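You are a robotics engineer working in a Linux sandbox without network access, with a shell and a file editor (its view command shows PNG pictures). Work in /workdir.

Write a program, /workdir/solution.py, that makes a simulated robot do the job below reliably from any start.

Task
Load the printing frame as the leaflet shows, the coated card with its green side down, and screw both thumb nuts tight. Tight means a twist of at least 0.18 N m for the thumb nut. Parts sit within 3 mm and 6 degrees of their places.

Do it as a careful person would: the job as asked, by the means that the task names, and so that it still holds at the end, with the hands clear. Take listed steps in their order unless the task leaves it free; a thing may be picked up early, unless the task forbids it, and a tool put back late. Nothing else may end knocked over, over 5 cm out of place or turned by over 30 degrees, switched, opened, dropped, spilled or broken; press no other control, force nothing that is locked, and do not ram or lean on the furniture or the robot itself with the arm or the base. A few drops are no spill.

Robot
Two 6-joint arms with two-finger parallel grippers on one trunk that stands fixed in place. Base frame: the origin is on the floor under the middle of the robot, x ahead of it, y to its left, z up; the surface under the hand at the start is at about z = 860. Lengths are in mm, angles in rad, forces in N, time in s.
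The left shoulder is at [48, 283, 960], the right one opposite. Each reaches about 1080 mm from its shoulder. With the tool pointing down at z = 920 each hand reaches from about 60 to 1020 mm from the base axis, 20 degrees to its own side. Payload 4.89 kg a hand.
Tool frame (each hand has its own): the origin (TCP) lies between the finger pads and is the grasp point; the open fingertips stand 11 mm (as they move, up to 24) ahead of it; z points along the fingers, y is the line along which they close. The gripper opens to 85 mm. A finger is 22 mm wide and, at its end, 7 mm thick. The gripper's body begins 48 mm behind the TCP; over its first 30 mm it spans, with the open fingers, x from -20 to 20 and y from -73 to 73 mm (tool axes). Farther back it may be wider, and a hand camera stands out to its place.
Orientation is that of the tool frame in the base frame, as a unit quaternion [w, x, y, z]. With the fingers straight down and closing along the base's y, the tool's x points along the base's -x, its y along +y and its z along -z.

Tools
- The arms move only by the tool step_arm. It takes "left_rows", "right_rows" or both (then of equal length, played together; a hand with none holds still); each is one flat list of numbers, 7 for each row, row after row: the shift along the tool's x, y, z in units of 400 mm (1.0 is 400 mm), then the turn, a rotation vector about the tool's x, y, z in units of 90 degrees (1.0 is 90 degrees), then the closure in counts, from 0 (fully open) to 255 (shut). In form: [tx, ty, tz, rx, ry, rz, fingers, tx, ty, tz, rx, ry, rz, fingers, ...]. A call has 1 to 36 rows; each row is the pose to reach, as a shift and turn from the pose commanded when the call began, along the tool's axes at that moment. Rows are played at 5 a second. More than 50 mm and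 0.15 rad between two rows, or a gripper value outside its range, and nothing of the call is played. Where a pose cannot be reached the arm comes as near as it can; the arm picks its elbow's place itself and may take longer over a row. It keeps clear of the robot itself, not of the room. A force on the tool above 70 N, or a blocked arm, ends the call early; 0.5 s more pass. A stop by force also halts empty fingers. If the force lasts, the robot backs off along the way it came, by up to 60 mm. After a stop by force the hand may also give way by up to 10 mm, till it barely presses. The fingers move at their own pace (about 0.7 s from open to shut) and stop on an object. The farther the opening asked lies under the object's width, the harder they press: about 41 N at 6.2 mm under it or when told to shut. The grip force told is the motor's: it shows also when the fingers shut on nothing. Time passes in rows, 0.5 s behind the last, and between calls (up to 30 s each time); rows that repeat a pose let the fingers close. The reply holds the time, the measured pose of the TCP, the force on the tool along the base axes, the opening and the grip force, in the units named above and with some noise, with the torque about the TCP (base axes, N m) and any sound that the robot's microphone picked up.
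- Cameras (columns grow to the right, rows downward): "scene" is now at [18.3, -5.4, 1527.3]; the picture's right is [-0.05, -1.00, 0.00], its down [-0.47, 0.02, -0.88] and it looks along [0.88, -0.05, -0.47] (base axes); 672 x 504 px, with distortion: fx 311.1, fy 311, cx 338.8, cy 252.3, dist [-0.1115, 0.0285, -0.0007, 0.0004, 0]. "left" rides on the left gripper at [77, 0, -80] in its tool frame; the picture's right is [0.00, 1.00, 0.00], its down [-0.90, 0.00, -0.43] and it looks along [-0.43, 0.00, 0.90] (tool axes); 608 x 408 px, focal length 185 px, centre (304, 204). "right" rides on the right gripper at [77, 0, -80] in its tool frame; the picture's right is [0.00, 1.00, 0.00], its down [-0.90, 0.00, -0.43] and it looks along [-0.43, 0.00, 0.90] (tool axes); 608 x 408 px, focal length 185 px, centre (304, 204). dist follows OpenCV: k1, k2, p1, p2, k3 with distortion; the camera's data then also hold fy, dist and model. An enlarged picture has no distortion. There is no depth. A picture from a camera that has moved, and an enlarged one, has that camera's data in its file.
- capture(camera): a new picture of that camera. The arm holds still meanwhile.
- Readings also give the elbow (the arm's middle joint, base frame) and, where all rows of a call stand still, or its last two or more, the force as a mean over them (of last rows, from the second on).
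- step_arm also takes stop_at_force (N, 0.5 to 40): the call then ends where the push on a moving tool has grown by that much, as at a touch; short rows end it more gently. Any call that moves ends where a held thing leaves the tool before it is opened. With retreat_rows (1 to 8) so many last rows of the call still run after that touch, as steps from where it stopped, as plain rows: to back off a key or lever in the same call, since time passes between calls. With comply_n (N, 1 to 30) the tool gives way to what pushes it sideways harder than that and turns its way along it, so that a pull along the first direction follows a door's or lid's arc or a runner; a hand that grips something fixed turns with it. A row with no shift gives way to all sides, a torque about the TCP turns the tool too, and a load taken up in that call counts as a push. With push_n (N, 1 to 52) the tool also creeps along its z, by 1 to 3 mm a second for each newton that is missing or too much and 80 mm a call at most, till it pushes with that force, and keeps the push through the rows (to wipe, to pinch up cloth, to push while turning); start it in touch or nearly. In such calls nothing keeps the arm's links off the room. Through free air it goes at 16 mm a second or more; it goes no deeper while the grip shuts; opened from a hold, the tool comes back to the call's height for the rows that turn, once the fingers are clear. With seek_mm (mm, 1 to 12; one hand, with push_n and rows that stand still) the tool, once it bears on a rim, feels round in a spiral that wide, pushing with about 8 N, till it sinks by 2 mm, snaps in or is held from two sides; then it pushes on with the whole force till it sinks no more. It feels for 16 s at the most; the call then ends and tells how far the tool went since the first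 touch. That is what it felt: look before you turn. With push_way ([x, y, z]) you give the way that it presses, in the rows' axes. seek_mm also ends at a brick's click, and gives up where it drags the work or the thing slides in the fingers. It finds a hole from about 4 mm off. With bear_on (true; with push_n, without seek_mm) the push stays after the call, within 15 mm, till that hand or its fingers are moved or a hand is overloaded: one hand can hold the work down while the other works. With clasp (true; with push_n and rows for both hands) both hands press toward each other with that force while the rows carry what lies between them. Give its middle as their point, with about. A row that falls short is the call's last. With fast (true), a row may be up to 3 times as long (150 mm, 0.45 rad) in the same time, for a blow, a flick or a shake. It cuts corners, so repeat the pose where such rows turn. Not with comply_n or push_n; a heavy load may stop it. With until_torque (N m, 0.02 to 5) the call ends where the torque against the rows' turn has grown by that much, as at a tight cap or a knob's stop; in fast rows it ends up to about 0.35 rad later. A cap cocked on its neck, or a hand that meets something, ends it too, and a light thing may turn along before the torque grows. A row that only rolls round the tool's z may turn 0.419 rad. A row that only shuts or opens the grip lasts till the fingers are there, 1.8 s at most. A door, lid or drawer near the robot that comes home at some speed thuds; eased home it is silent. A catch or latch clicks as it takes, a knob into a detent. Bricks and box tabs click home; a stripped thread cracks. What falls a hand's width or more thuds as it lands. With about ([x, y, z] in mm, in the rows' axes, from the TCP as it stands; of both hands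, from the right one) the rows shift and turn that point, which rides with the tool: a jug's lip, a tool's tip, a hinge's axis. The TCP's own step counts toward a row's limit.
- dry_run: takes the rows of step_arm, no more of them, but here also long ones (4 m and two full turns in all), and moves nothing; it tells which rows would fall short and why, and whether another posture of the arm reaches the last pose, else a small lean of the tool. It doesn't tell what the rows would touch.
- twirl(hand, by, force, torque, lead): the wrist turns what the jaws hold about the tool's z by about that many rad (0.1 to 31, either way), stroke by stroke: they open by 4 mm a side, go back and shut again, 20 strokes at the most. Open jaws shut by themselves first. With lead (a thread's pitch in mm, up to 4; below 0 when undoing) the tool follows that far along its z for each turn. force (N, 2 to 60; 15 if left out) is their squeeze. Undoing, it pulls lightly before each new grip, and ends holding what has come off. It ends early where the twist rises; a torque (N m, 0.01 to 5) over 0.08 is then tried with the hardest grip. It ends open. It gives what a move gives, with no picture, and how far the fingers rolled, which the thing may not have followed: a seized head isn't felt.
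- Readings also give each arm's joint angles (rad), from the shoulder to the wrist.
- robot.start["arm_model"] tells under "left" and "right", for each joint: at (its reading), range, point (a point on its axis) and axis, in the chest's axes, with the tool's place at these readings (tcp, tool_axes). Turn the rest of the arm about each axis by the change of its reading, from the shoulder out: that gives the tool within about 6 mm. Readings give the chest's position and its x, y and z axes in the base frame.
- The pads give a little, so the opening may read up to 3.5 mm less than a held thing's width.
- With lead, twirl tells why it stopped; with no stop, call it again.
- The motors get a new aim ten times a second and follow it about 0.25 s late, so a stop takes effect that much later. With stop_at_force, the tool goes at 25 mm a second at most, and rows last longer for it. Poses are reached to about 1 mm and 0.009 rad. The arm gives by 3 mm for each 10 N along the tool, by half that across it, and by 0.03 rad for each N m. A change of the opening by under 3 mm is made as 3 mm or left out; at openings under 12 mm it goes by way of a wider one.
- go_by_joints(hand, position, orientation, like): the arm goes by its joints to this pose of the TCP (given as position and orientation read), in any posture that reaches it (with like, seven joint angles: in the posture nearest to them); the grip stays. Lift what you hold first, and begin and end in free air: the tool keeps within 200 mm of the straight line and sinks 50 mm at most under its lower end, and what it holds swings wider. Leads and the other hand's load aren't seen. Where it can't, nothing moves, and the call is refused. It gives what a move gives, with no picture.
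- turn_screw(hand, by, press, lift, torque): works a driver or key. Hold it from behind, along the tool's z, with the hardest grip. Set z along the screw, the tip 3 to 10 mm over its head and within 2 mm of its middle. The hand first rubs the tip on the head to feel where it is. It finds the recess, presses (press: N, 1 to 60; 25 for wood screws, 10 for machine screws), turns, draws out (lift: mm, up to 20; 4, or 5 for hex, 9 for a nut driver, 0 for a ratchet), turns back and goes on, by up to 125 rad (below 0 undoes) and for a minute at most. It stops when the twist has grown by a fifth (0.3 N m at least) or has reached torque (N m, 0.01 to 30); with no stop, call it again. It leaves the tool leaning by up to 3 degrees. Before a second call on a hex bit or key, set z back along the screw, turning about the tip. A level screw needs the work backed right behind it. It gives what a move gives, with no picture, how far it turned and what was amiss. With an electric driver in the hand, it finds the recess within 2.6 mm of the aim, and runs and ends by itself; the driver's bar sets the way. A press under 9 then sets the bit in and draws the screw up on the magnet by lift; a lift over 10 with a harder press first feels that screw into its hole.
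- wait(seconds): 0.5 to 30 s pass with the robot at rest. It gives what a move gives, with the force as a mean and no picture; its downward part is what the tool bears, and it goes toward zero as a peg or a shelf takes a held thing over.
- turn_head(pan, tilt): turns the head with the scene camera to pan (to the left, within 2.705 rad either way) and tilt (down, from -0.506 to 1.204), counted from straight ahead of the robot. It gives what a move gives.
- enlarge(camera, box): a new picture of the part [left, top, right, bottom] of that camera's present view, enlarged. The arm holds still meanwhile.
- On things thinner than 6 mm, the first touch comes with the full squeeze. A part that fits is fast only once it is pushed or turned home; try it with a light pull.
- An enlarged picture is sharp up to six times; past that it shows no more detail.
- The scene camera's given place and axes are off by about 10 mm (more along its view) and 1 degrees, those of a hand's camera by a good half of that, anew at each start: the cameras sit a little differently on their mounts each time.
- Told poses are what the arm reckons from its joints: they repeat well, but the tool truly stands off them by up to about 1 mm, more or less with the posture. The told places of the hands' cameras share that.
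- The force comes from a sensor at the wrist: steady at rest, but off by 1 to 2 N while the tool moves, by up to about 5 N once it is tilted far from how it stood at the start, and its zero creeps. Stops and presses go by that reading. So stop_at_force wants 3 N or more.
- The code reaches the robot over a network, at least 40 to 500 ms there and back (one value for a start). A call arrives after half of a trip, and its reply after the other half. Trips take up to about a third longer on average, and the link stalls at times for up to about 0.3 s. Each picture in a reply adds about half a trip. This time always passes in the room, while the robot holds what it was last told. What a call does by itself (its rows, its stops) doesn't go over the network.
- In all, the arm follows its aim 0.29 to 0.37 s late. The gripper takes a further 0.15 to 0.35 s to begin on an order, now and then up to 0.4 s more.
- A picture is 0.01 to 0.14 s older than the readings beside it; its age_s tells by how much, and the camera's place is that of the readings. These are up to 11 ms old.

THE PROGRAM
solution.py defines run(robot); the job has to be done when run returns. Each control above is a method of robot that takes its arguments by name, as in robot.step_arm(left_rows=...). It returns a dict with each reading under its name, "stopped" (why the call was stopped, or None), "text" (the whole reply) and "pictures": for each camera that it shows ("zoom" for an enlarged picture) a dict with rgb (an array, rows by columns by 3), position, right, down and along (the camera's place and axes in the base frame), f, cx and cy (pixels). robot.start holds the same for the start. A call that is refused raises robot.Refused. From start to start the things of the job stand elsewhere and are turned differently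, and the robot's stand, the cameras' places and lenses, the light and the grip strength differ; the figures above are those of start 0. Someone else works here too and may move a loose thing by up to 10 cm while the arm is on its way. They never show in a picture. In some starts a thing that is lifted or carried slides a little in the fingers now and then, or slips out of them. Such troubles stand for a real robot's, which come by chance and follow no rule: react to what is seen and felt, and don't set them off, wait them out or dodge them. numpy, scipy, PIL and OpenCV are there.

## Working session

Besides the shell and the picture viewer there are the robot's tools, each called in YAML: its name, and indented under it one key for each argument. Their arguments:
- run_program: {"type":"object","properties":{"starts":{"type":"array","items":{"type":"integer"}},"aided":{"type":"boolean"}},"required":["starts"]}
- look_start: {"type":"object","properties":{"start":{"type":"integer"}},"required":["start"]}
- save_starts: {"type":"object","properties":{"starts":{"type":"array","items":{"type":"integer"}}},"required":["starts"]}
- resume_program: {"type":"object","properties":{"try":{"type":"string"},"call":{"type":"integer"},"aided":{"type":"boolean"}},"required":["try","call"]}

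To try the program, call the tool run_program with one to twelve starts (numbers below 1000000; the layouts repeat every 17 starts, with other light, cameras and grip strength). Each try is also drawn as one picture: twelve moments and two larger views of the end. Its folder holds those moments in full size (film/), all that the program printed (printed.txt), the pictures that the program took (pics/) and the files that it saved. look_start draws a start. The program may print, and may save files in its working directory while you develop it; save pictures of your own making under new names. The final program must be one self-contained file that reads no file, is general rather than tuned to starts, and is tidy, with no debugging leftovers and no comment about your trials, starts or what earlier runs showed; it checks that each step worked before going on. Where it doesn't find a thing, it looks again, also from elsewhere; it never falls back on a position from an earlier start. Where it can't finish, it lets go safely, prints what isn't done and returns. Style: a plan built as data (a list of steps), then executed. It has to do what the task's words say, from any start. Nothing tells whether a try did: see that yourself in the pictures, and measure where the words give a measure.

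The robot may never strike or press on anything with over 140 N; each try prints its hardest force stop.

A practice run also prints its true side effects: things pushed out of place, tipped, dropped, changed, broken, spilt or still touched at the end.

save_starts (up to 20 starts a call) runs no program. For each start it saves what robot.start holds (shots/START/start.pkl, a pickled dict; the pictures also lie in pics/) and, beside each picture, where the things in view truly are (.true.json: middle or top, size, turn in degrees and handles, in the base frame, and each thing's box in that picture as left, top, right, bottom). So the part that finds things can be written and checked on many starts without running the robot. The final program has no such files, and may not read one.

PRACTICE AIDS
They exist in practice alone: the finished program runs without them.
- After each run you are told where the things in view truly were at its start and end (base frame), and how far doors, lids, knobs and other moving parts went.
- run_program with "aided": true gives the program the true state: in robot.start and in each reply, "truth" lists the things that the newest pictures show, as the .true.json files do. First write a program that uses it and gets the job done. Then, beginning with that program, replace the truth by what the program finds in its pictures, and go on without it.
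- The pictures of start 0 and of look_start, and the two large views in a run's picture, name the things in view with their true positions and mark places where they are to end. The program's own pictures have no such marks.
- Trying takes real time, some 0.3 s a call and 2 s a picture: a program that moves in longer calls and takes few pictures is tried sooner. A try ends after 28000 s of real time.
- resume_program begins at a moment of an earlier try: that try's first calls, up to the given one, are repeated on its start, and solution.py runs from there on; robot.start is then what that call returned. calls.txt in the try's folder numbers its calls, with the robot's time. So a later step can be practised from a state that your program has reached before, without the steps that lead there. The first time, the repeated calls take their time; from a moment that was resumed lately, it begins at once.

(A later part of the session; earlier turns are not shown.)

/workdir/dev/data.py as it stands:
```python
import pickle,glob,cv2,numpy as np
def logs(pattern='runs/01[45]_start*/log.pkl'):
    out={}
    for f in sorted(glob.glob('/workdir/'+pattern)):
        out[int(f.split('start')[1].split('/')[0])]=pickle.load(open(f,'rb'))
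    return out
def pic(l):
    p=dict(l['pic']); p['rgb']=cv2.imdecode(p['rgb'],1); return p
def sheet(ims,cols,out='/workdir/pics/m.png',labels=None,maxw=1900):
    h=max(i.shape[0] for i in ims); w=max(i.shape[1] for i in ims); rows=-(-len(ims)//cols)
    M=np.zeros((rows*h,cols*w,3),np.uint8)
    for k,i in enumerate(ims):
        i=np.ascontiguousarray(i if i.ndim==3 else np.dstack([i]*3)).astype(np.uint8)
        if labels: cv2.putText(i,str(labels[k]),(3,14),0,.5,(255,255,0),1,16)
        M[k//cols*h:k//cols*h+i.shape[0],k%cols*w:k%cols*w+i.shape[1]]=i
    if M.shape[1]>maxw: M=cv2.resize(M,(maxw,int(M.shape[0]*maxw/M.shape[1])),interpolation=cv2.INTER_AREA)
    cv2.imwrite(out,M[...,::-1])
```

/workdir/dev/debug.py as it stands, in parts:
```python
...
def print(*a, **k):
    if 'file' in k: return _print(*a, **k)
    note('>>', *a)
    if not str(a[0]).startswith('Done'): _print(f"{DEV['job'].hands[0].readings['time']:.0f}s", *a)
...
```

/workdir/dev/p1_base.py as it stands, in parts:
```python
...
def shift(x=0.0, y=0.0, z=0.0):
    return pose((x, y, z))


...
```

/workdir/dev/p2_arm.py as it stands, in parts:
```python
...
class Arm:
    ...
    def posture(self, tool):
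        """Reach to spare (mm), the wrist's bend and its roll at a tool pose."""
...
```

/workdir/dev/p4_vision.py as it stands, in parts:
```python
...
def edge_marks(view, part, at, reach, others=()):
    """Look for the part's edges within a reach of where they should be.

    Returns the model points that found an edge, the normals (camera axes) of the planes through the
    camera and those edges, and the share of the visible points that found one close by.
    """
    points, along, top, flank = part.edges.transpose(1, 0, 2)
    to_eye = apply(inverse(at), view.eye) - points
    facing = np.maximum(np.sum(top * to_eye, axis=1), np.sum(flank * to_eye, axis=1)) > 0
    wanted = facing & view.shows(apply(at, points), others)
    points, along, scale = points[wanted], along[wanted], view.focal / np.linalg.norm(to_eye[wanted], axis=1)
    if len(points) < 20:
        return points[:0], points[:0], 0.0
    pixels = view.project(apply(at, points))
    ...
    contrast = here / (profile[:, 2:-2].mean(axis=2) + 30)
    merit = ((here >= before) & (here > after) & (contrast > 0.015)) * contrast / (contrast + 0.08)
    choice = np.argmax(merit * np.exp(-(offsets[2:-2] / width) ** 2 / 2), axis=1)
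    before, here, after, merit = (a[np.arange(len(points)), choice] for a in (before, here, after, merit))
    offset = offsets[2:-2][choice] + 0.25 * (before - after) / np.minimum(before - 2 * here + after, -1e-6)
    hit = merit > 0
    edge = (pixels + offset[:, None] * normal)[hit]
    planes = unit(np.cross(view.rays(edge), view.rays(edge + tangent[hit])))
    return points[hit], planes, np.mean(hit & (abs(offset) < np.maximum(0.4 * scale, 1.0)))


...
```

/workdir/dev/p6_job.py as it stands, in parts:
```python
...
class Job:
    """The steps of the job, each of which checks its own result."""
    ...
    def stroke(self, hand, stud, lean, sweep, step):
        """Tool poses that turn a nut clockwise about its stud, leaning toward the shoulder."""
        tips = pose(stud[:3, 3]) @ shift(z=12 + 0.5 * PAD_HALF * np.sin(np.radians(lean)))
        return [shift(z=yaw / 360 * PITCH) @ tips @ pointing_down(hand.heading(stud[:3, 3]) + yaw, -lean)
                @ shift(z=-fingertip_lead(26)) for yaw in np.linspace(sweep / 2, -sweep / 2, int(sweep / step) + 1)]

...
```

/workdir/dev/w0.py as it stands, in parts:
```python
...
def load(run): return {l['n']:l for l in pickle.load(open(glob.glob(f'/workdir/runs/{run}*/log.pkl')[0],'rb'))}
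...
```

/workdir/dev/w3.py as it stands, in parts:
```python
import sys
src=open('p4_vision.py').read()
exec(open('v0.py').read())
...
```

```bash
cd /workdir; cat runs/017_start0/dev.txt | cut -c1-190 | sed -n '20,400p'
```

```text
  72.6 #40 grip left off [ 0.  -1.  -1.4] toolz [-0.1 -3.  -9.5] cam [-0.  -9.5  3. ] (1.1s)
  75.7 #42   l sees glass pane [884.4 225.2 878. ] yaw -0.3 tilt 0.6 | err [-0.6  0.2 -1. ] yaw 0 tilt 0 [1.0, 1.0]
  80.0 #44   feel False left [ 0.3  0.7 -0. ] F [-1.3 -1.   0.8]
  82.6 #46   grasped 56.1 19.3 short by [ 0.4  0.  -0.3]
  82.6 #46   goal seat [875.1 -18.8 871.4] -0 hold [-0.4  0.  18. ]
  86.0 #48   l sees glass pane [875.3 -19.  925.7] yaw -0.4 tilt 0.7 | err [-0.7  0.  -1.3] yaw 0 tilt 1 [0.99, 0.99]
  86.0 #49   l sees frame [874.5 -20.1 884.8] yaw -0.4 tilt 0.0 | err [-0.5 -0.1 -3.2] yaw 0 tilt 0 [0.84]
  86.0 #49   goal seat [874.5 -20.1 872.3] -0 hold [-0.2  0.4 17.3]
  88.0 #51   l sees glass pane [875.  -19.2 893.4] yaw -0.4 tilt 0.2 | err [-0.  -0.2 -0.6] yaw 0 tilt 0 [1.0, 1.0]
  88.0 #52   l sees frame [874.7 -19.8 884.6] yaw -0.2 tilt 0.0 | err [-0.3  0.2 -3.4] yaw 0 tilt 0 [0.82]
  88.0 #52   goal seat [874.7 -19.8 872.1] -0 hold [-0.1  0.2 17.1]
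  93.1 #55   feel True left [-0.5  0.1 10.4] F [-1.  -1.   1.6]
  99.2 #60   l sees frame [874.4 -19.8 885. ] yaw -0.3 tilt 0.0 | err [-0.6  0.2 -2. ] yaw 0 tilt 0 [0.85]
  99.2 #61   l sees glass pane [874.1 -19.8 873.2] yaw -0.8 tilt 0.2 | err [-0.9  0.2  0.2] yaw 0 tilt 0 [1.0, 1.0]
  99.2 #61 >> Done: lay in the glass pane.
  99.2 #61 == lay in the negative
 101.9 #63   l sees negative [779.6 110.4 877.7] yaw -0.4 tilt 0.5 | err [-0.4  0.4 -1.3] yaw 0 tilt 0 [1.0, 0.96]
 101.9 #63 grip left off [ 0.  -1.  -1.9] toolz [ 0.  -3.1 -9.5] cam [-0.1 -9.5  3.1] (1.6s)
 105.4 #65   l sees negative [779.5 110.5 877.4] yaw -0.4 tilt 0.3 | err [-0.5  0.5 -1.6] yaw 0 tilt 0 [0.98, 0.98]
 109.0 #67   feel False left [-0.1 -0.4  0.2] F [-1.3 -1.3  1.2]
 111.6 #69   grasped 56.1 19.0 short by [ 0.2 -0.   0.4]
 111.6 #69   goal seat [874.4 -19.8 875. ] -0 hold [-0.5  0.  18.2]
 114.4 #71   l sees negative [874.1 -19.8 925.6] yaw -0.5 tilt 0.2 | err [-0.9  0.2 -1.4] yaw 0 tilt 1 [0.99, 0.99]
 114.4 #72   l sees frame [874.6 -19.5 884.7] yaw -0.5 tilt 0.0 | err [-0.4  0.5 -2.3] yaw 0 tilt 0 [0.79]
 114.4 #72   goal seat [874.6 -19.5 874.7] -0 hold [-0.1  0.1 17.5]
 116.4 #74   l sees negative [874.7 -19.7 892.7] yaw -0.4 tilt 0.0 | err [-0.3  0.3 -1.3] yaw 0 tilt 0 [0.97, 0.96]
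 116.4 #75   l sees frame [874.4 -19.9 884.8] yaw -0.2 tilt 0.0 | err [-0.6  0.1 -2.2] yaw 0 tilt 0 [0.8]
 116.4 #75   goal seat [874.4 -19.9 874.8] -0 hold [-0.2  0.3 17.8]
 123.6 #80   feel True left [0.1 0.1 7.6] F [-1.4 -0.6  1.4]
 129.6 #85   l sees frame [874.4 -19.5 885. ] yaw -0.4 tilt 0.0 | err [-0.6 -0.5 -2. ] yaw 0 tilt 0 [0.9]
 129.6 #86   l sees negative [874.1 -19.9 876. ] yaw -0.6 tilt 1.1 | err [-0.9  0.1  0. ] yaw 0 tilt 0 [0.93, 0.93]
 129.6 #86 >> Done: lay in the negative.
 129.6 #86 == lay in the coated card, green side down
 133.2 #88   l sees coated card [779.6 225.  878.6] yaw -0.3 tilt 179.9 | err [-0.4  0.  -0.4] yaw 0 tilt 0 [1.0, 0.91]
 133.2 #88 grip left off [ -0.  -30.    0.9] toolz [ 0.   4.1 -9.1] cam [0.1 9.1 4.1] (1.0s)
 141.8 #91   l sees coated card [779.4 225.6 878.4] yaw -0.3 tilt 179.8 | err [-0.6  0.6 -0.6] yaw 0 tilt 0 [1.0, 1.0]
 146.3 #93   feel False left [-0.6 -0.1 -0.3] F [1.6 0.5 0. ]
 148.9 #95   grasped 56.1 19.3 short by [-0.7 -0.2 -0.4]
 148.9 #95   goal other hand [624.4   0.  950. ] 117 hold [28.3  0.  30.9]
 152.9 #96 grip right off [ 0.   1.  -0.9] toolz [ 0.1  9.2 -4. ] cam [ 0.  -4.  -9.2] (0.2s)
 158.3 #98   r sees coated card [623.    0.1 947.6] yaw -171.3 tilt 88.7 | err [-1.  -0.9 -0.4] yaw 14 tilt 92 [0.97, 0.97]
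 162.0 #100   feel False left [ 0.4 -0.2  0.4] F [-1.8  5.1  1.7]
 164.6 #102   grasped 56.1 19.5 short by [ 0.7 -0.3  0.4]
 173.0 #105   goal seat [874.4 -19.5 877.5] -0 hold [-0.3  0.  19.1]
 180.4 #108   r sees coated card [873.8 -20.4 925. ] yaw -0.8 tilt 1.5 | err [-1.2 -0.4  0. ] yaw 0 tilt 179 [1.0, 1.0]
 180.4 #109   r sees frame [873.3 -20.  883.6] yaw -0.3 tilt 0.0 | err [-1.7 -1.  -3.4] yaw 0 tilt 0 [0.86]
 180.4 #109   goal seat [873.3 -20.  876.1] -0 hold [-0.7 -0.7 19.7]
 182.6 #111   r sees coated card [873.  -19.6 891.2] yaw -0.2 tilt 0.3 | err [-1.  -0.6 -0.8] yaw 0 tilt 180 [1.0, 1.0]
 182.6 #112   r sees frame [873.8 -19.9 884. ] yaw -0.2 tilt 0.0 | err [-1.2 -0.9 -3. ] yaw 0 tilt 0 [0.89]
 182.6 #112   goal seat [873.8 -19.9 876.5] -0 hold [-1.1 -0.5 20.4]
 186.5 #114   feel True left [ 0.2 -0.3  3.8] F [-0.4  2.6  1.1]
 193.2 #119   r sees frame [873.3 -20.9 883.4] yaw -0.2 tilt 0.0 | err [-1.7 -0.9 -3.6] yaw 0 tilt 0 [0.77]
 193.2 #120   r sees coated card [874.  -21.  876.9] yaw -0.3 tilt 1.6 | err [-1.  -1.  -1.1] yaw 0 tilt 180 [0.92, 0.98]
 193.2 #120 >> Done: lay in the coated card, green side down.
 193.2 #120 == lay in the felt pad
 197.2 #122   r sees felt pad [ 778.7 -284.9  878.5] yaw -0.4 tilt 0.3 | err [-1.3  0.1 -0.5] yaw 0 tilt 0 [1.0, 1.0]
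 197.2 #122 grip right off [ 0.   0.  -1.9] toolz [ 0.   2.1 -9.8] cam [0.1 9.8 2.1] (0.7s)
 199.8 #124   r sees felt pad [ 779.  -284.8  878.7] yaw -0.4 tilt 0.3 | err [-1.   0.2 -0.3] yaw 0 tilt 0 [1.0, 1.0]
 204.3 #126   feel False left [ 0.1 -0.2 -0.3] F [0.  1.6 0.7]
 206.9 #128   grasped 56.1 15.4 short by [ 0.2  0.1 -0.4]
 206.9 #128   goal seat [873.3 -20.9 878.9] -0 hold [ 0.5  0.  17.6]
 210.5 #130   r sees felt pad [874.  -22.1 921.6] yaw -0.5 tilt 4.3 | err [-1.  -0.1 -0.4] yaw 0 tilt 5 [1.0, 1.0]
 210.5 #131   r sees frame [873.5 -20.9 883.6] yaw -0.2 tilt 0.0 | err [-1.5 -0.9 -3.4] yaw 0 tilt 0 [0.67]
 210.5 #131   goal seat [873.5 -20.9 879.1] -0 hold [-0.8 -0.5 20.9]
 212.3 #133   r sees felt pad [873.2 -20.4 892.5] yaw -0.4 tilt 0.5 | err [-0.8 -0.4 -0.5] yaw 0 tilt 0 [0.88, 1.0]
 212.3 #134   r sees frame [874.1 -20.9 884. ] yaw -0.2 tilt 0.0 | err [-0.9 -0.9 -3. ] yaw 0 tilt 0 [0.7]
 212.3 #134   goal seat [874.1 -20.9 879.5] -0 hold [-0.5 -0.5 20.9]
 216.1 #136   feel True left [0.3 0.1 2.2] F [0.1 2.5 1.8]
 222.2 #141   r sees frame [873.8 -20.5 884.3] yaw -0.1 tilt 0.0 | err [-1.2 -0.5 -2.7] yaw 0 tilt 0 [0.74]
 222.2 #142   r sees felt pad [874.2 -21.  880.3] yaw -0.0 tilt 0.1 | err [-1.8  0.  -0.7] yaw 0 tilt 0 [0.61, 1.0]
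 222.2 #142 >> Done: lay in the felt pad.
 222.2 #142 == lay in the pressure back
 225.1 #144   r sees pressure back [ 778.8 -164.8  880.3] yaw -0.3 tilt 0.1 | err [-1.2  0.2 -0.7] yaw 0 tilt 0 [1.0, 1.0]
 225.1 #144 grip right off [ 0.   0.  -0.4] toolz [ 0.   2.1 -9.8] cam [0.1 9.8 2.1] (0.4s)
 227.5 #146   r sees pressure back [ 778.8 -164.8  880.1] yaw -0.4 tilt 0.1 | err [-1.2  0.2 -0.9] yaw 0 tilt 0 [0.96, 0.97]
 232.1 #148   feel False left [-0.1  0.6  0.2] F [0.2 1.6 0.7]
 234.6 #150   grasped 56.1 19.6 short by [ 0.1  0.8 -0.4]
 234.6 #150   goal seat [873.8 -20.5 884.3] -0 hold [-0.6  0.  19. ]
 237.4 #152   r sees pressure back [873.5 -20.6 924.5] yaw -0.9 tilt 0.2 | err [-1.5 -0.6 -0.5] yaw 0 tilt 0 [0.84, 0.88]
 237.4 #153   r sees frame [873.8 -20.9 883.6] yaw -0.1 tilt 0.0 | err [-1.2 -0.9 -3.4] yaw 0 tilt 0 [0.79]
 237.4 #153   goal seat [873.8 -20.9 883.6] -0 hold [-0.3 -0.7 18.6]
 239.5 #155   r sees pressure back [873.5 -20.7 893.7] yaw -0.1 tilt 0.3 | err [-0.5 -0.7 -0.3] yaw 0 tilt 0 [0.85, 0.85, 0.84, 0.85]
 239.5 #156   r sees frame [873.9 -20.8 884.4] yaw -0.4 tilt 0.0 | err [-1.1 -0.8 -2.6] yaw 0 tilt 0 [0.84]
 239.5 #156   goal seat [873.9 -20.8 884.4] -0 hold [ 0.1 -0.4 18.5]
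 243.6 #158   feel True left [-0.2 -0.1  2.1] F [0.1 1.2 1. ]
 249.9 #163   r sees frame [873.6 -20.6 883.3] yaw -0.2 tilt 0.0 | err [-1.4 -0.6 -3.7] yaw 0 tilt 0 [0.84]
 249.9 #164   r sees pressure back [873.6 -20.5 885.3] yaw -0.1 tilt 0.4 | err [-1.4 -0.5 -0.7] yaw 0 tilt 0 [0.89, 1.0]
 249.9 #164 >> Done: lay in the pressure back.
 249.9 #164 == put the pressure bar over the studs
 252.8 #166   r sees pressure bar [ 888.9 -189.7  877.8] yaw -0.4 tilt 1.4 | err [-1.1  0.3 -2.2] yaw 0 tilt 0 [0.97, 0.97]
 252.8 #166 grip right off [ 0.   0.  -1.4] toolz [ 0.   1.8 -9.8] cam [0.1 9.8 1.8] (1.2s)
 255.9 #168   r sees pressure bar [ 888.8 -189.5  877.4] yaw -0.4 tilt 1.7 | err [-1.2  0.5 -2.6] yaw 0 tilt 0 [0.96, 0.97]
 260.6 #170   feel False left [-0.1 -0.3 -0.2] F [-0.5  1.9  0.6]
 263.1 #172   grasped 20.1 19.3 short by [-0.1 -0.4 -0. ]
 263.1 #172   goal seat [873.6 -20.6 888.3] -0 hold [ 0.7  0.  23. ]
 264.7 #173    stopped: stopped in row 4 (right hand): the held thing left the tool; the commanded pose is now the
 264.7 #173 >> Trying again: the right hand did not arrive: stopped in row 4 (right hand): the held thing left the tool; the commanded pose is now the measured one.
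 270.1 #177   r sees pressure bar [ 890.2 -157.8  913.2] yaw -1.6 tilt 0.2 | err [ 0.2 32.2 33.2] yaw -1 tilt 0 [0.61, 0.61, 0.64, 0.64, 0.49, 0.47]
 270.1 #177 grip right off [ 0.   0.  -1.4] toolz [ 0.1  2.1 -9.8] cam [0.3 9.8 2.1] (0.4s)
 272.9 #179   r sees pressure bar [ 888.7 -184.6  879.7] yaw -1.1 tilt 5.4 | err [-1.3  5.4 -0.3] yaw -1 tilt 0 [0.66, 0.59, 0.88]
 272.9 #179 grip right off [ 0.   0.  -1.4] toolz [ 0.1  1.1 -9.9] cam [0.2 9.9 1.1] (1.2s)
 280.7 #182   feel False left [ 0.1  0.2 -0.7] F [0.  1.1 0.7]
 283.3 #184   grasped 20.1 19.4 short by [ 0.1  0.2 -0.2]
 283.3 #184   goal seat [873.6 -20.6 888.3] -0 hold [-0.1  0.  22.8]
 285.8 #185    stopped: stopped in row 7 (right hand): the held thing left the tool; the commanded pose is now the
 285.8 #185 >> Trying again: the right hand did not arrive: stopped in row 7 (right hand): the held thing left the tool; the commanded pose is now the measured one.
 290.9 #189   r sees frame [873.7 -20.8 883.6] yaw -0.0 tilt 0.0 | err [-1.3 -0.8 -3.4] yaw 0 tilt 0 [0.8]
 290.9 #190   r sees pressure bar [889.2 -71.8 888. ] yaw -12.3 tilt 1.3 | err [ 6.2 39.2  2. ] yaw -11 tilt 6 [0.61, 0.67, 0.64, 0.68, 0.46, 0.66]
 290.9 #190 grip right off [  0. -30.  -2.] toolz [ 0.4  1.  -9.9] cam [2.1 9.7 1. ] (0.6s)
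 294.4 #192   r sees frame [873.9 -19.5 884. ] yaw -0.1 tilt 0.0 | err [-1.1  0.5 -3. ] yaw 0 tilt 0 [0.75]
 294.4 #193   r sees pressure bar [888.4 -76.5 888.2] yaw -11.1 tilt 1.6 | err [ 5.4 34.5  2.2] yaw -11 tilt 6 [0.62, 0.58, 0.64, 0.64, 0.62, 0.64, 0.52]
 294.4 #193 grip right off [  0. -20.  -2.] toolz [ 0.3  1.3 -9.9] cam [1.9 9.7 1.3] (0.5s)
 301.7 #196   feel False left [ 0.2 -0.3 -0.2] F [-0.3  0.8  0.9]
 304.4 #198   grasped 20.1 19.7 short by [0.3 0.3 0.1]
 304.4 #198   goal seat [873.9 -19.5 889. ] -0 hold [19.7  0.  24.6]
 306.4 #200   r sees pressure bar [873.7 -25.  921. ] yaw 0.1 tilt 0.3 | err [-1.3 30.   0. ] yaw 0 tilt 4 [0.63, 0.6, 0.57, 0.59, 0.55]
 306.4 #201   r sees frame [873.9 -20.8 883.5] yaw -0.0 tilt 0.0 | err [-1.1 -0.8 -3.5] yaw 0 tilt 0 [0.83]
 306.4 #201   goal seat [873.9 -20.8 888.5] -0 hold [14.2 -0.5 25.4]
 308.3 #203   r sees pressure bar [874.1 -22.5 916.4] yaw -0.1 tilt 4.0 | err [-0.9 27.5  2.4] yaw 0 tilt 4 [0.65, 0.64, 0.6, 0.65, 0.59]
 308.3 #204   r sees frame [873.9 -20.9 883.6] yaw -0.1 tilt 0.0 | err [-1.1 -0.9 -3.4] yaw 0 tilt 0 [0.85]
 308.3 #204   goal seat [873.9 -20.9 888.6] -0 hold [12.5 -0.1 22.5]
 311.8 #206   feel True left [-0.1  0.2 19.4] F [0.4 1.4 1.2]
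 317.0 #210   feel True left [ 0.   0.3 19.4] F [-0.2  0.9  0.9]
 321.0 #213   feel True left [ 0.2 -0.2 19.3] F [0.1 1.4 0.7]
 325.0 #216   feel True left [ 0.3  0.1 19.2] F [-0.4  1.   0.6]
 329.0 #219   feel True left [-0.3  0.  19.2] F [-1.   1.1  0.8]
 332.9 #222   feel True left [ 0.3 -0.2 19.3] F [0.6 1.1 0.8]
 336.9 #225   feel True left [-0.4  0.3 19.2] F [0.6 1.8 1.5]
 340.8 #228   feel True left [ 0.3 -0.3 19.2] F [-0.4  2.   1.2]
 344.8 #231   feel True left [-0.3  0.6 19.1] F [-0.5  1.2  1.3]
 348.8 #234   feel True left [ 0.3 -0.3 18.9] F [-0.2  1.2  0.7]
 352.8 #237   feel True left [-0.3 -0.1 19. ] F [0.1 2.  0.8]
 360.4 #243   feel True left [-0.6 -0.2 19. ] F [0.  1.4 1.3]
 365.5 #247   feel True left [-0.  -0.2 19.3] F [0.5 1.8 0.8]
 369.4 #250   feel True left [-0.   0.2 19.3] F [-0.7  1.5  0.6]
 373.5 #253   feel True left [ 0.3 -0.5 19.3] F [-0.2  1.8  0.3]
 374.6 #254 >> Trying again: the pressure bar does not go into its place.
 375.9 #255   feel True left [-0.2  0.1 66.4] F [-0.1  2.   0.7]
 381.3 #259   r sees frame [873.4 -20.8 883.3] yaw -0.2 tilt 0.0 | err [-1.6 -0.8 -3.7] yaw 0 tilt 0 [0.82]
 381.3 #260   r sees pressure bar [874.7 -43.5 899.8] yaw -0.7 tilt 13.2 | err [-1.3  6.5 -4.2] yaw 0 tilt 12 [0.54, 0.8, 0.88]
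 381.3 #260 grip right off [ 0.   0.  -0.4] toolz [ 0.   1.9 -9.8] cam [0.1 9.8 1.9] (0.4s)
 383.9 #262   r sees frame [873.8 -20.7 883.5] yaw -0.1 tilt 0.0 | err [-1.2 -0.7 -3.5] yaw 0 tilt 0 [0.88]
 383.9 #263   r sees pressure bar [875.  -50.1 901.4] yaw -0.7 tilt 14.4 | err [-1.  -0.1 -2.6] yaw 0 tilt 12 [0.81, 0.83, 0.96]
 383.9 #263 grip right off [ 0.   0.  -0.4] toolz [ 0.1  1.7 -9.9] cam [0.1 9.9 1.7] (0.2s)
 389.6 #266   feel False left [ 0.  -0.4  0.3] F [-0.1  1.1 -0.4]
 392.2 #268   grasped 20.1 19.7 short by [-0.1 -0.2  0.9]
 392.2 #268   goal seat [873.8 -20.7 888.5] -0 hold [ 0.4  0.  24.9]
 393.8 #269    stopped: stopped in row 5 (right hand): the held thing left the tool; the commanded pose is now the
 393.8 #269 >> Trying again: the right hand did not arrive: stopped in row 5 (right hand): the held thing left the tool; the commanded pose is now the measured one.
 399.4 #273   r sees frame [873.3 -21.1 883.1] yaw -0.1 tilt 0.0 | err [-1.7 -1.1 -3.9] yaw 0 tilt 0 [0.76]
 399.4 #274   r sees pressure bar [882.1 -23.1 918.8] yaw 7.6 tilt 1.4 | err [-2.9 27.9 27.8] yaw 8 tilt 0 [0.58, 0.55, 0.58, 0.57, 0.35, 0.48]
 399.4 #274 grip right off [0. 0. 0.] toolz [-0.6  4.7 -8.8] cam [-1.2  8.7  4.8] (0.3s)
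 402.6 #276   r sees frame [873.5 -20.5 883.2] yaw -0.1 tilt 0.0 | err [-1.5 -0.5 -3.8] yaw 0 tilt 0 [0.75]
 402.6 #277   r sees pressure bar [879.1 -26.  911.9] yaw 7.9 tilt 0.7 | err [-5.9 25.  20.9] yaw 8 tilt 0 [0.51, 0.56, 0.31, 0.44, 0.6, 0.35, 0.43]
 402.6 #277 grip right off [ 0.   0.  -0.4] toolz [-0.5  3.9 -9.2] cam [-1.3  9.1  4. ] (0.2s)
 408.7 #280   feel False left [0.2 0.3 0.7] F [0.2 2.7 0.5]
 411.2 #282   grasp FAILED the fingers missed the pressure bar
 411.2 #282 >> Trying again: the fingers missed the pressure bar.
 416.8 #286   r sees frame [873.6 -20.9 883.2] yaw -0.2 tilt 0.0 | err [-1.4 -0.9 -3.8] yaw 0 tilt 0 [0.77]
 416.8 #287   r sees pressure bar [882.8 -46.  888.4] yaw 8.3 tilt 6.8 | err [-2.2  5.  -2.6] yaw 8 tilt 0 [0.57, 0.95]
 416.8 #287 grip right off [ 0.   0.  -0.4] toolz [-0.4  2.9 -9.6] cam [-1.4  9.5  3. ] (0.4s)
 419.6 #289   r sees frame [873.8 -20.5 883.8] yaw 0.0 tilt 0.0 | err [-1.2 -0.5 -3.2] yaw 0 tilt 0 [0.82]
 419.6 #290   r sees pressure bar [883.5 -50.8 887.5] yaw 7.7 tilt 2.4 | err [-1.5  0.2 -3.5] yaw 8 tilt 0 [0.95, 0.94]
 419.6 #290 grip right off [ 0.   0.  -0.9] toolz [-0.4  2.7 -9.6] cam [-1.3  9.5  2.7] (0.3s)
 426.1 #293   feel True left [ 0.2 -0.   3.5] F [-0.3  2.1  0.9]
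 428.6 #295   grasped 20.1 19.8 short by [ 0.5 -0.2  3.7]
 428.6 #295   goal seat [873.8 -20.5 888.8] 0 hold [-0.5  0.  27.1]
 430.6 #297   r sees pressure bar [872.7 -20.9 922.4] yaw 0.0 tilt 0.8 | err [-1.3  0.1 -1.6] yaw 0 tilt 2 [0.93, 0.93]
 430.6 #298   r sees frame [872.9 -20.8 883.4] yaw -0.4 tilt 0.0 | err [-1.1 -0.8 -3.6] yaw 0 tilt 0 [0.83]
 430.6 #298   goal seat [872.9 -20.8 888.4] -0 hold [-0.6 -0.6 26.1]
 432.3 #300   r sees pressure bar [872.6 -20.7 913.4] yaw -0.7 tilt 0.4 | err [-1.4  0.3 -2.6] yaw 0 tilt 2 [0.9, 0.9]
 432.3 #301   r sees frame [873.  -20.7 883.2] yaw -0.5 tilt 0.0 | err [-1.  -0.7 -3.8] yaw 0 tilt 0 [0.85]
 432.3 #301   goal seat [873.  -20.7 888.2] -0 hold [-0.5 -0.8 26.5]
 438.7 #304   feel True left [0.1 0.2 1.7] F [-0.4  2.1  1.4]
 445.2 #309   r sees frame [872.7 -20.9 883.1] yaw -0.5 tilt 0.0 | err [-1.3 -0.9 -3.9] yaw 0 tilt 0 [0.79]
 445.2 #310   r sees pressure bar [873.1 -21.1 887.8] yaw -0.5 tilt 1.6 | err [-0.9 -0.1 -3.2] yaw 0 tilt 0 [0.92, 0.99]
 445.2 #310 >> Done: put the pressure bar over the studs.
 445.2 #310 == set the first nut on a stud
 455.1 #315   r studied first nut [ 723.7 -331.3  877.1] yaw -0.0 tilt 2.1 | err [-1.3 -0.2 -0.6] yaw -88 tilt 0 [0.14, 0.14, 0.14, 0.14, 0.14, 0.14, 0.14, 0.41, 0.41, 0.41, 0.41, 0.41, 0.46
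 455.1 #315 grip right off [-0.  -1.9 -5.2] toolz [-0.2 -3.2 -9.5] cam [ 0.1 -9.5  3.2] (0.5s)
 460.1 #317   r sees first nut [ 723.5 -330.7  877.4] yaw -0.0 tilt 2.4 | err [-1.6  0.4 -0.3] yaw -88 tilt 0 [0.12]
 466.6 #320   feel False left [-0.7 -0.1  0.9] F [ 1.1 -1.   0.7]
 469.1 #322   grasped 25.8 19.5 short by [-0.5  0.5  1. ]
 469.1 #322   goal seat [872.2 -76.9 906.3] 30 hold [ 0.1  0.  19.6]
 472.8 #324   r sees first nut [871.2 -77.9 929.9] yaw 29.2 tilt 0.4 | err [-1.8  0.1 -0.9] yaw -59 tilt 3 [0.33]
 472.8 #325   r sees frame [872.6 -20.2 882.8] yaw -0.1 tilt 0.0 | err [-1.4 -0.2 -4.2] yaw 0 tilt 0 [0.77]
 472.8 #325   goal seat [872.5 -76.2 906.1] 30 hold [-0.5  1.1 19.9]
 474.3 #327   r sees first nut [872.4 -76.  921. ] yaw 30.2 tilt 0.1 | err [-1.6 -0.  -1.7] yaw -58 tilt 3 [0.33]
 474.3 #328   r sees frame [872.7 -20.4 882.8] yaw -0.1 tilt 0.0 | err [-1.3 -0.4 -4.2] yaw 0 tilt 0 [0.82]
 474.3 #328   goal seat [872.6 -76.4 906. ] 30 hold [-0.7  1.  20.5]
 481.6 #333   feel True left [ 0.  -0.2  2. ] F [ 0.8 -1.   1.2]
 494.4 #339   r sees frame [873.3 -20.  884.1] yaw -0.2 tilt 0.0 | err [-0.7  0.  -2.9] yaw 0 tilt 0 [0.75]
 500.6 #343   r studied first nut [873.2 -76.9 908. ] yaw 0.0 tilt 2.6 | err [-0.8 -1.  -0.8] yaw -58 tilt 0 [0.29, 0.29, 0.29, 0.29, 0.29, 0.29, 0.38, 0.38, 0.38, 0.43, 0.45, 0.45, 0.48, 0.
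 500.6 #343 >> Done: set the first nut on a stud.
 500.6 #343 == set the second nut on a stud
 511.0 #348   r studied second nut [ 838.2 -230.9  877.2] yaw 0.0 tilt 1.4 | err [-0.9  0.  -0.5] yaw -7 tilt 0 [0.15, 0.15, 0.15, 0.15, 0.15, 0.15, 0.15, 0.36, 0.36, 0.36, 0.36, 0.36, 0.45,
 511.0 #348 grip right off [-0.9 -1.6 -5.2] toolz [-1.9 -3.1 -9.3] cam [-4.6 -8.1  3.6] (1.1s)
 516.2 #350   r sees second nut [ 837.9 -230.7  877.4] yaw -0.0 tilt 0.7 | err [-1.1  0.3 -0.3] yaw -7 tilt 0 [0.14]
 521.2 #352   feel False left [ 0.2 -0.2  0.2] F [ 1.5 -0.7  0.3]
 523.8 #354   grasped 25.5 19.6 short by [0.1 0.4 0.5]
 523.8 #354   goal seat [873.5  36.  907.4] -150 hold [ 0.2  0.  19.1]
 529.8 #356   r sees second nut [871.9  34.3 930.2] yaw -149.9 tilt 0.2 | err [-1.1 -0.7 -0.6] yaw 22 tilt 0 [0.27]
 529.8 #357   r sees frame [872.6 -21.4 884.3] yaw -0.4 tilt 0.0 | err [-1.4 -1.4 -2.7] yaw 0 tilt 0 [0.93]
 529.8 #357   goal seat [872.9  34.6 907.6] -150 hold [-1.3 -0.7 18.5]
 531.3 #359   r sees second nut [873.1  33.9 922.1] yaw -150.4 tilt 0.5 | err [-0.9 -1.1 -1.6] yaw 22 tilt 0 [0.26]
 531.3 #360   r sees frame [873.  -21.3 884.5] yaw -0.4 tilt 0.0 | err [-1.  -1.3 -2.5] yaw 0 tilt 0 [0.97]
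 531.3 #360   goal seat [873.4  34.7 907.8] -150 hold [-1.7 -0.5 18.7]
 535.1 #362   feel False left [0.3 0.3 1.6] F [0.3 3.6 3. ]
 542.1 #367   r sees frame [873.2 -20.8 883.2] yaw -0.7 tilt 0.0 | err [-1.8 -0.8 -3.8] yaw 0 tilt 0 [0.76]
 548.2 #371   r studied second nut [873.6  35.7 908.2] yaw -0.0 tilt 2.4 | err [-1.5 -0.2 -0.6] yaw 20 tilt 0 [0.3, 0.3, 0.3, 0.3, 0.3, 0.3, 0.41, 0.41, 0.41, 0.41, 0.41, 0.46, 0.46, 0.59]
 548.2 #371 >> Done: set the second nut on a stud.
 548.2 #371 == run both nuts down
 548.2 #371 screw right (20, 105)
 550.8 #373   r sees frame [874.  -19.6 884.6] yaw -0.6 tilt 0.0 | err [-1.   0.4 -2.4] yaw 0 tilt 0 [0.88]
 550.8 #374   hover first nut clear 5.99 [873.5 -75.7 907.8] yaw -0.6 tilt 0.0 | err [-0.5  0.3 -0.9] yaw -58 tilt 0 0.27
 557.3 #376   feel False left [ 0.  -0.6 -0.1] F [-1.1  2.3  1.3]
 561.6 #378    stopped: stopped in row 11 (right hand): the torque grew by the amount asked; the commanded pose is
 562.8 #379   twist first nut 0.15 True turned 75
 565.0 #381   r sees frame [874.7 -18.6 884.3] yaw -0.8 tilt 0.0 | err [-0.3  0.4 -2.7] yaw 0 tilt 0 [0.93]
 565.0 #382   hover first nut clear 5.81 [873.9 -74.7 907.4] yaw -0.8 tilt 0.0 | err [-1.1  0.3 -1.4] yaw 47 tilt 0 0.3
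 571.1 #384   feel False left [-0.2 -0.1 -0. ] F [-1.3  1.8  0.9]
 576.7 #386    stopped: stopped in row 14 (right hand): the torque grew by the amount asked; the commanded pose is
 578.1 #387   twist first nut 0.15 True turned 105
 581.1 #389   r sees frame [874.3 -18.9 884.6] yaw -0.9 tilt 0.0 | err [-0.7  0.1 -2.4] yaw -1 tilt 0 [0.91]
 581.1 #390   hover first nut clear 5.57 [873.4 -75.  907.4] yaw -0.9 tilt 0.0 | err [-0.6  0.  -1.4] yaw -58 tilt 0 0.3
 587.2 #392   feel False left [-0.   0.4  0.2] F [-1.   2.6  0.8]
 592.0 #394    stopped: stopped in row 13 (right hand): the torque grew by the amount asked; the commanded pose is
 593.4 #395   twist first nut 0.15 True turned 86
 596.0 #397   r sees frame [874.2 -19.3 884.5] yaw -1.0 tilt 0.0 | err [-0.8  0.7 -2.5] yaw -1 tilt 0 [0.91]
 596.0 #398   hover first nut clear 5.27 [873.3 -75.3 907. ] yaw -1.0 tilt 0.0 | err [-0.7  0.7 -0.7] yaw 36 tilt 0 0.31
 602.2 #400   feel False left [ 0.1 -0.6  0.3] F [-0.7  2.3  0.4]
 607.4 #402    stopped: stopped in row 14 (right hand): the torque grew by the amount asked; the commanded pose is
 608.8 #403   twist first nut 0.15 True turned 96
 611.6 #405   r sees frame [874.3 -18.9 884.6] yaw -1.0 tilt 0.0 | err [-0.7  0.1 -2.4] yaw -1 tilt 0 [0.94]
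 611.6 #406   hover first nut clear 4.95 [873.3 -74.9 906.8] yaw -1.0 tilt 0.0 | err [-0.7  0.1 -0.9] yaw -61 tilt 0 0.3
 617.7 #408   feel False left [ 0.5  0.  -0.6] F [-0.6  2.3  0.6]
 622.9 #410    stopped: stopped in row 14 (right hand): the torque grew by the amount asked; the commanded pose is
 624.2 #411   twist first nut 0.15 True turned 93
 624.2 #411 >> Stopped because the first nut does not go down its stud. Not done: run both nuts down; tighten both nuts; take the hands clear.
```

View /workdir/runs/017_start0/film.png

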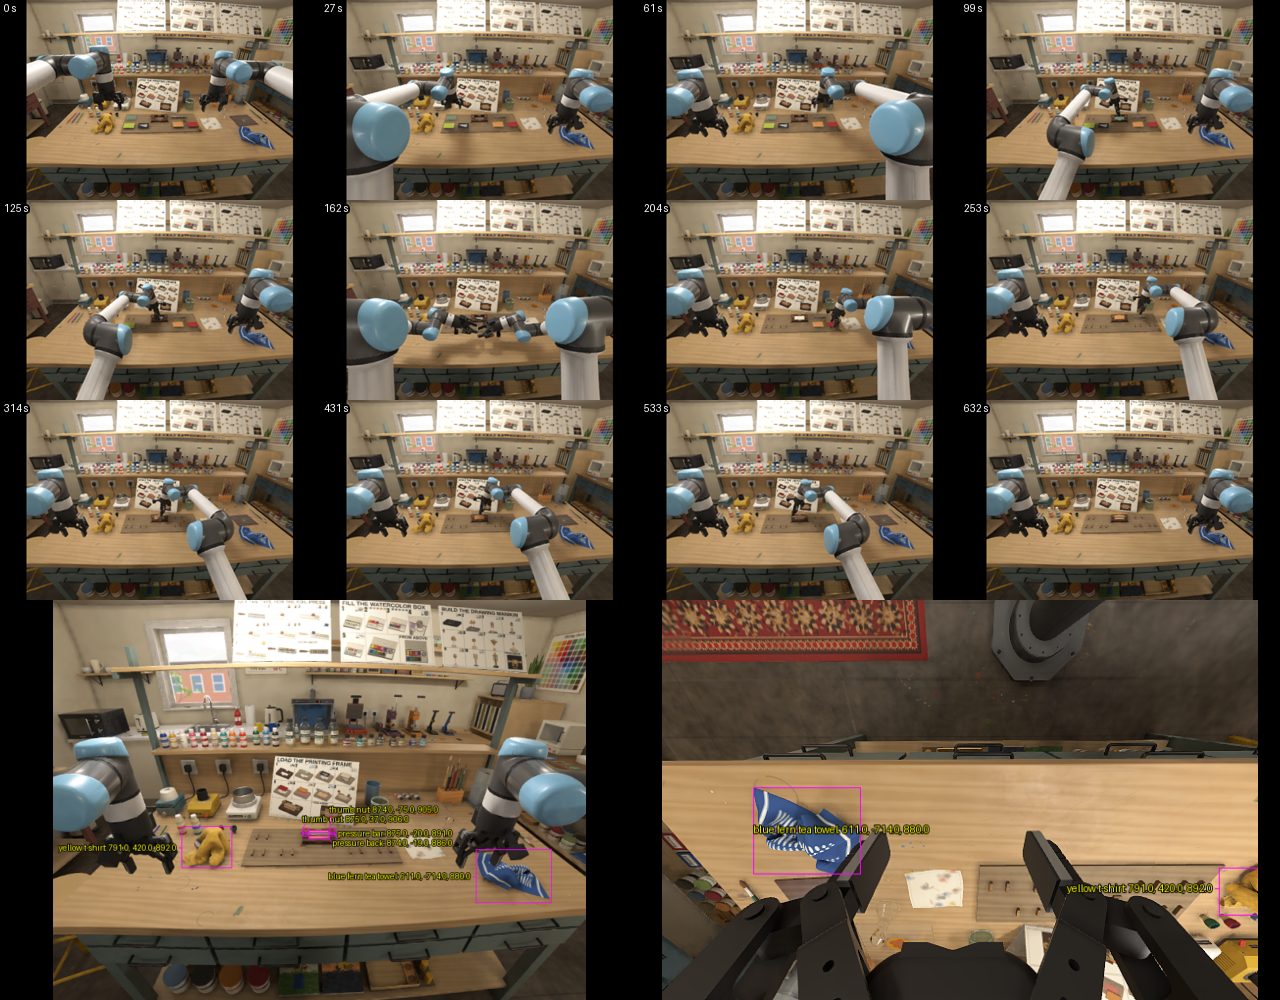

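```bash
cd /workdir; ls runs/017_start0 | head -20; sed -n '376,386p' runs/017_start0/calls.txt | cut -c1-260; cd dev; cat > r1.py <<'E'
exec(open('w0.py').read().split("if __name__")[0])
class R: pass
r=R(); r.start=pickle.load(open('/workdir/shots/0/start.pkl','rb'))
job=Job(r)
for h in job.hands: print(h.name,h.shoulder)
for fx,fy in [(875,-20),(875,30),(875,80),(825,30),(825,-70),(825,-20)]:
    for y in (-56,56):
        s=shift(fx,fy+y,885)
        print((fx,fy),y,[(h.name,[round(min(h.posture(t)[0] for t in job.stroke(h,s,lean,120,15))) for lean in (0,4,8,12,20)]) for h in job.hands])
E
python r1.py; for s in 0 1 2 3 4 5 9 14; do python -c "
import pickle;s=pickle.load(open('/workdir/shots/$s/start.pkl','rb'));print($s,s['chest position'],s['chest axes'][0])"; done
```

```text
calls.txt
dev.txt
errs.pkl
film
film.png
log.pkl
pics
printed.txt
solution.py
states.pkl
376 557.3 s step_arm
377 558.7 s step_arm
378 561.6 s step_arm
379 562.8 s step_arm
380 565.0 s step_arm
381 565.1 s enlarge
382 565.3 s enlarge
383 568.9 s step_arm
384 571.1 s step_arm
385 572.5 s step_arm
386 576.7 s step_arm
left [ 60.1 419.8 960. ]
right [  60.1 -420.2  960. ]
(875, -20) -56 [('left', [-52, -42, -33, -23, -5]), ('right', [16, 26, 35, 45, 63])]
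(875, -20) 56 [('left', [0, 10, 20, 29, 47]), ('right', [-32, -23, -13, -4, 14])]
(875, 30) -56 [('left', [-27, -18, -8, 1, 19]), ('right', [-4, 6, 15, 24, 42])]
(875, 30) 56 [('left', [20, 30, 39, 49, 67]), ('right', [-57, -47, -38, -29, -11])]
(875, 80) -56 [('left', [-5, 5, 14, 24, 42]), ('right', [-26, -17, -7, 2, 20])]
(875, 80) 56 [('left', [37, 47, 57, 66, 84]), ('right', [-84, -74, -65, -56, -37])]
(825, 30) -56 [('left', [15, 25, 35, 44, 62]), ('right', [40, 49, 59, 68, 86])]
(825, 30) 56 [('left', [65, 75, 84, 94, 112]), ('right', [-16, -6, 3, 13, 31])]
(825, -70) -56 [('left', [-38, -28, -19, -9, 9]), ('right', [80, 89, 99, 108, 126])]
(825, -70) 56 [('left', [21, 31, 40, 50, 68]), ('right', [34, 44, 53, 63, 81])]
(825, -20) -56 [('left', [-10, -1, 9, 18, 36]), ('right', [61, 71, 80, 89, 107])]
(825, -20) 56 [('left', [44, 54, 63, 73, 91]), ('right', [10, 20, 29, 39, 57])]
0 [0.1, -0.2, 960.0] [1.0, 0.0004, 0.0]
1 [-0.2, -0.1, 960.0] [1.0, 0.0, 0.0]
2 [0.0, -0.1, 959.9] [1.0, 0.0, 0.0]
3 [-0.0, -0.1, 960.2] [1.0, 0.0, 0.0]
4 [0.1, 0.1, 959.8] [1.0, 0.0, 0.0]
5 [-0.0, 0.1, 960.0] [1.0, 0.0, 0.0]
9 [0.0, -0.1, 959.9] [1.0, 0.0, 0.0]
14 [0.1, -0.2, 960.0] [1.0, 0.0, 0.0]
```

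```bash
cd /workdir/dev; cat w5.py; python - <<'E'
import re
s=open('p4_vision.py').read()
s=s.replace("""    camera and those edges, and the share of the visible points that found one close by.
""","""    camera and those edges, and the support: the share of the visible points that found one close by,
    where the edges along and across the part count alike.
""")
s=s.replace("""    return points[hit], planes, np.mean(hit & (abs(offset) < np.maximum(0.4 * scale, 1.0)))
""","""    close, lengthwise = hit & (abs(offset) < np.maximum(0.4 * scale, 1.0)), abs(along[:, 1]) > 0.7
    return points[hit], planes, np.mean([close[group].mean() for group in (lengthwise, ~lengthwise) if group.any()])
""")
open('p4_vision.py','w').write(s)
E
python w5.py 017 'pressure bar' 2>&1 | cut -c1-170
```

```text
exec(open('w0.py').read())
# replay flat measurements of a run with the present code
for run in sys.argv[1].split(','):
  L=load(run); names=sys.argv[2:]
  for n,l in L.items():
    if not l['ctx'] or l['ctx'][0] not in names or l['pic']['f']<190 or l['ctx'][1] is L.get(n-1,{}).get('ctx',[0,0])[1] if L.get(n-1,{}).get('ctx') else False: continue
    if not l['ctx'] or l['ctx'][0] not in names: continue
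    b=bench_of(l); p=part_of(b,l['ctx'][0]); v=mk(l); held=l['width']<60 or l['other'][1]<60
    t=true_of(l,p.name,l['ctx'][1]); t0=time.time()
    try:
        at,sup=locate(v,p,l['ctx'][1],l['ctx'][2],others_of(l,b,p),held)
        print(n,p.name,'held' if held else '    ',at[:3,3]-t['centre'],'yaw %.1f'%yaw_of(at),'tilt',np.degrees(at[:2,2]).round(1),'true',t['tilt'],'sup %.2f'%sup,'%.1fs'%(time.time()-t0))
    except Trouble as e: print(n,e)
18 pressure bar      [74.99 93.7   1.66] yaw -8.2 tilt [ 2.4 -4.3] true 0 sup 0.57 0.7s
21 the pressure bar is not where it was
23 the pressure bar is not where it was
25 the pressure bar is not where it was
27 the pressure bar is not where it was
29 the pressure bar is not where it was
31 pressure bar      [83.74 70.61 -0.89] yaw -11.5 tilt [16.6 -6.7] true 0 sup 0.65 0.8s
35 pressure bar      [-2.57 -0.04 -0.97] yaw -0.2 tilt [ 0.1 -0.5] true 0 sup 0.87 0.3s
166 pressure bar      [-1.07  0.32 -2.24] yaw -0.4 tilt [0.  1.4] true 0 sup 0.94 0.3s
168 pressure bar      [-1.17  0.52 -2.28] yaw -0.4 tilt [-0.   1.4] true 0 sup 0.94 0.2s
177 pressure bar      [ 0.16 32.22 33.23] yaw -1.6 tilt [ 0.  -0.2] true 0 sup 0.63 0.8s
179 pressure bar      [-1.25  5.29 -0.18] yaw -1.1 tilt [-0.1  5.2] true 0 sup 0.83 0.7s
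190 pressure bar      [ 6.26 39.46  2.29] yaw -12.0 tilt [-1.8 -1.6] true 6 sup 0.52 0.7s
193 pressure bar      [ 5.39 34.42  2.23] yaw -11.1 tilt [-0.4 -2. ] true 6 sup 0.47 0.6s
200 pressure bar held [-1.31 30.05  0.03] yaw 0.1 tilt [-0.3 -0.2] true 4 sup 0.57 0.4s
203 pressure bar held [-0.87 27.45  2.45] yaw -0.1 tilt [0.3 4. ] true 4 sup 0.64 0.4s
260 pressure bar      [-1.29  6.48 -4.22] yaw -0.7 tilt [ 0.2 13.1] true 12 sup 0.83 0.6s
263 pressure bar      [-0.97 -0.11 -2.62] yaw -0.7 tilt [-0.2 14.2] true 12 sup 0.92 0.3s
274 pressure bar      [-2.91 27.94 27.85] yaw 7.6 tilt [-0.2  1.4] true 0 sup 0.54 0.8s
277 pressure bar      [-3.21 26.45 23.02] yaw 7.7 tilt [-0.1  0.8] true 0 sup 0.46 0.7s
287 pressure bar      [-2.24  4.97 -2.58] yaw 8.3 tilt [-1.1  6.7] true 0 sup 0.90 0.3s
290 pressure bar      [-1.51  0.21 -3.46] yaw 7.7 tilt [-0.3  2.3] true 0 sup 0.89 0.2s
297 pressure bar held [-1.27  0.13 -1.6 ] yaw 0.0 tilt [ 0.2 -0.8] true 2 sup 0.91 0.2s
300 pressure bar held [-1.44  0.25 -2.59] yaw -0.7 tilt [ 0.2 -0.3] true 2 sup 0.90 0.2s
310 pressure bar      [-0.91 -0.05 -3.16] yaw -0.5 tilt [0.  1.6] true 0 sup 0.95 0.3s
```

```bash
cd /workdir/dev; python w0.py 017 177 179 190 200 260 274; cat data.py
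```

```text
import pickle,glob,cv2,numpy as np
def logs(pattern='runs/01[45]_start*/log.pkl'):
    out={}
    for f in sorted(glob.glob('/workdir/'+pattern)):
        out[int(f.split('start')[1].split('/')[0])]=pickle.load(open(f,'rb'))
    return out
def pic(l):
    p=dict(l['pic']); p['rgb']=cv2.imdecode(p['rgb'],1); return p
def sheet(ims,cols,out='/workdir/pics/m.png',labels=None,maxw=1900):
    h=max(i.shape[0] for i in ims); w=max(i.shape[1] for i in ims); rows=-(-len(ims)//cols)
    M=np.zeros((rows*h,cols*w,3),np.uint8)
    for k,i in enumerate(ims):
        i=np.ascontiguousarray(i if i.ndim==3 else np.dstack([i]*3)).astype(np.uint8)
        if labels: cv2.putText(i,str(labels[k]),(3,14),0,.5,(255,255,0),1,16)
        M[k//cols*h:k//cols*h+i.shape[0],k%cols*w:k%cols*w+i.shape[1]]=i
    if M.shape[1]>maxw: M=cv2.resize(M,(maxw,int(M.shape[0]*maxw/M.shape[1])),interpolation=cv2.INTER_AREA)
    cv2.imwrite(out,M[...,::-1])
```

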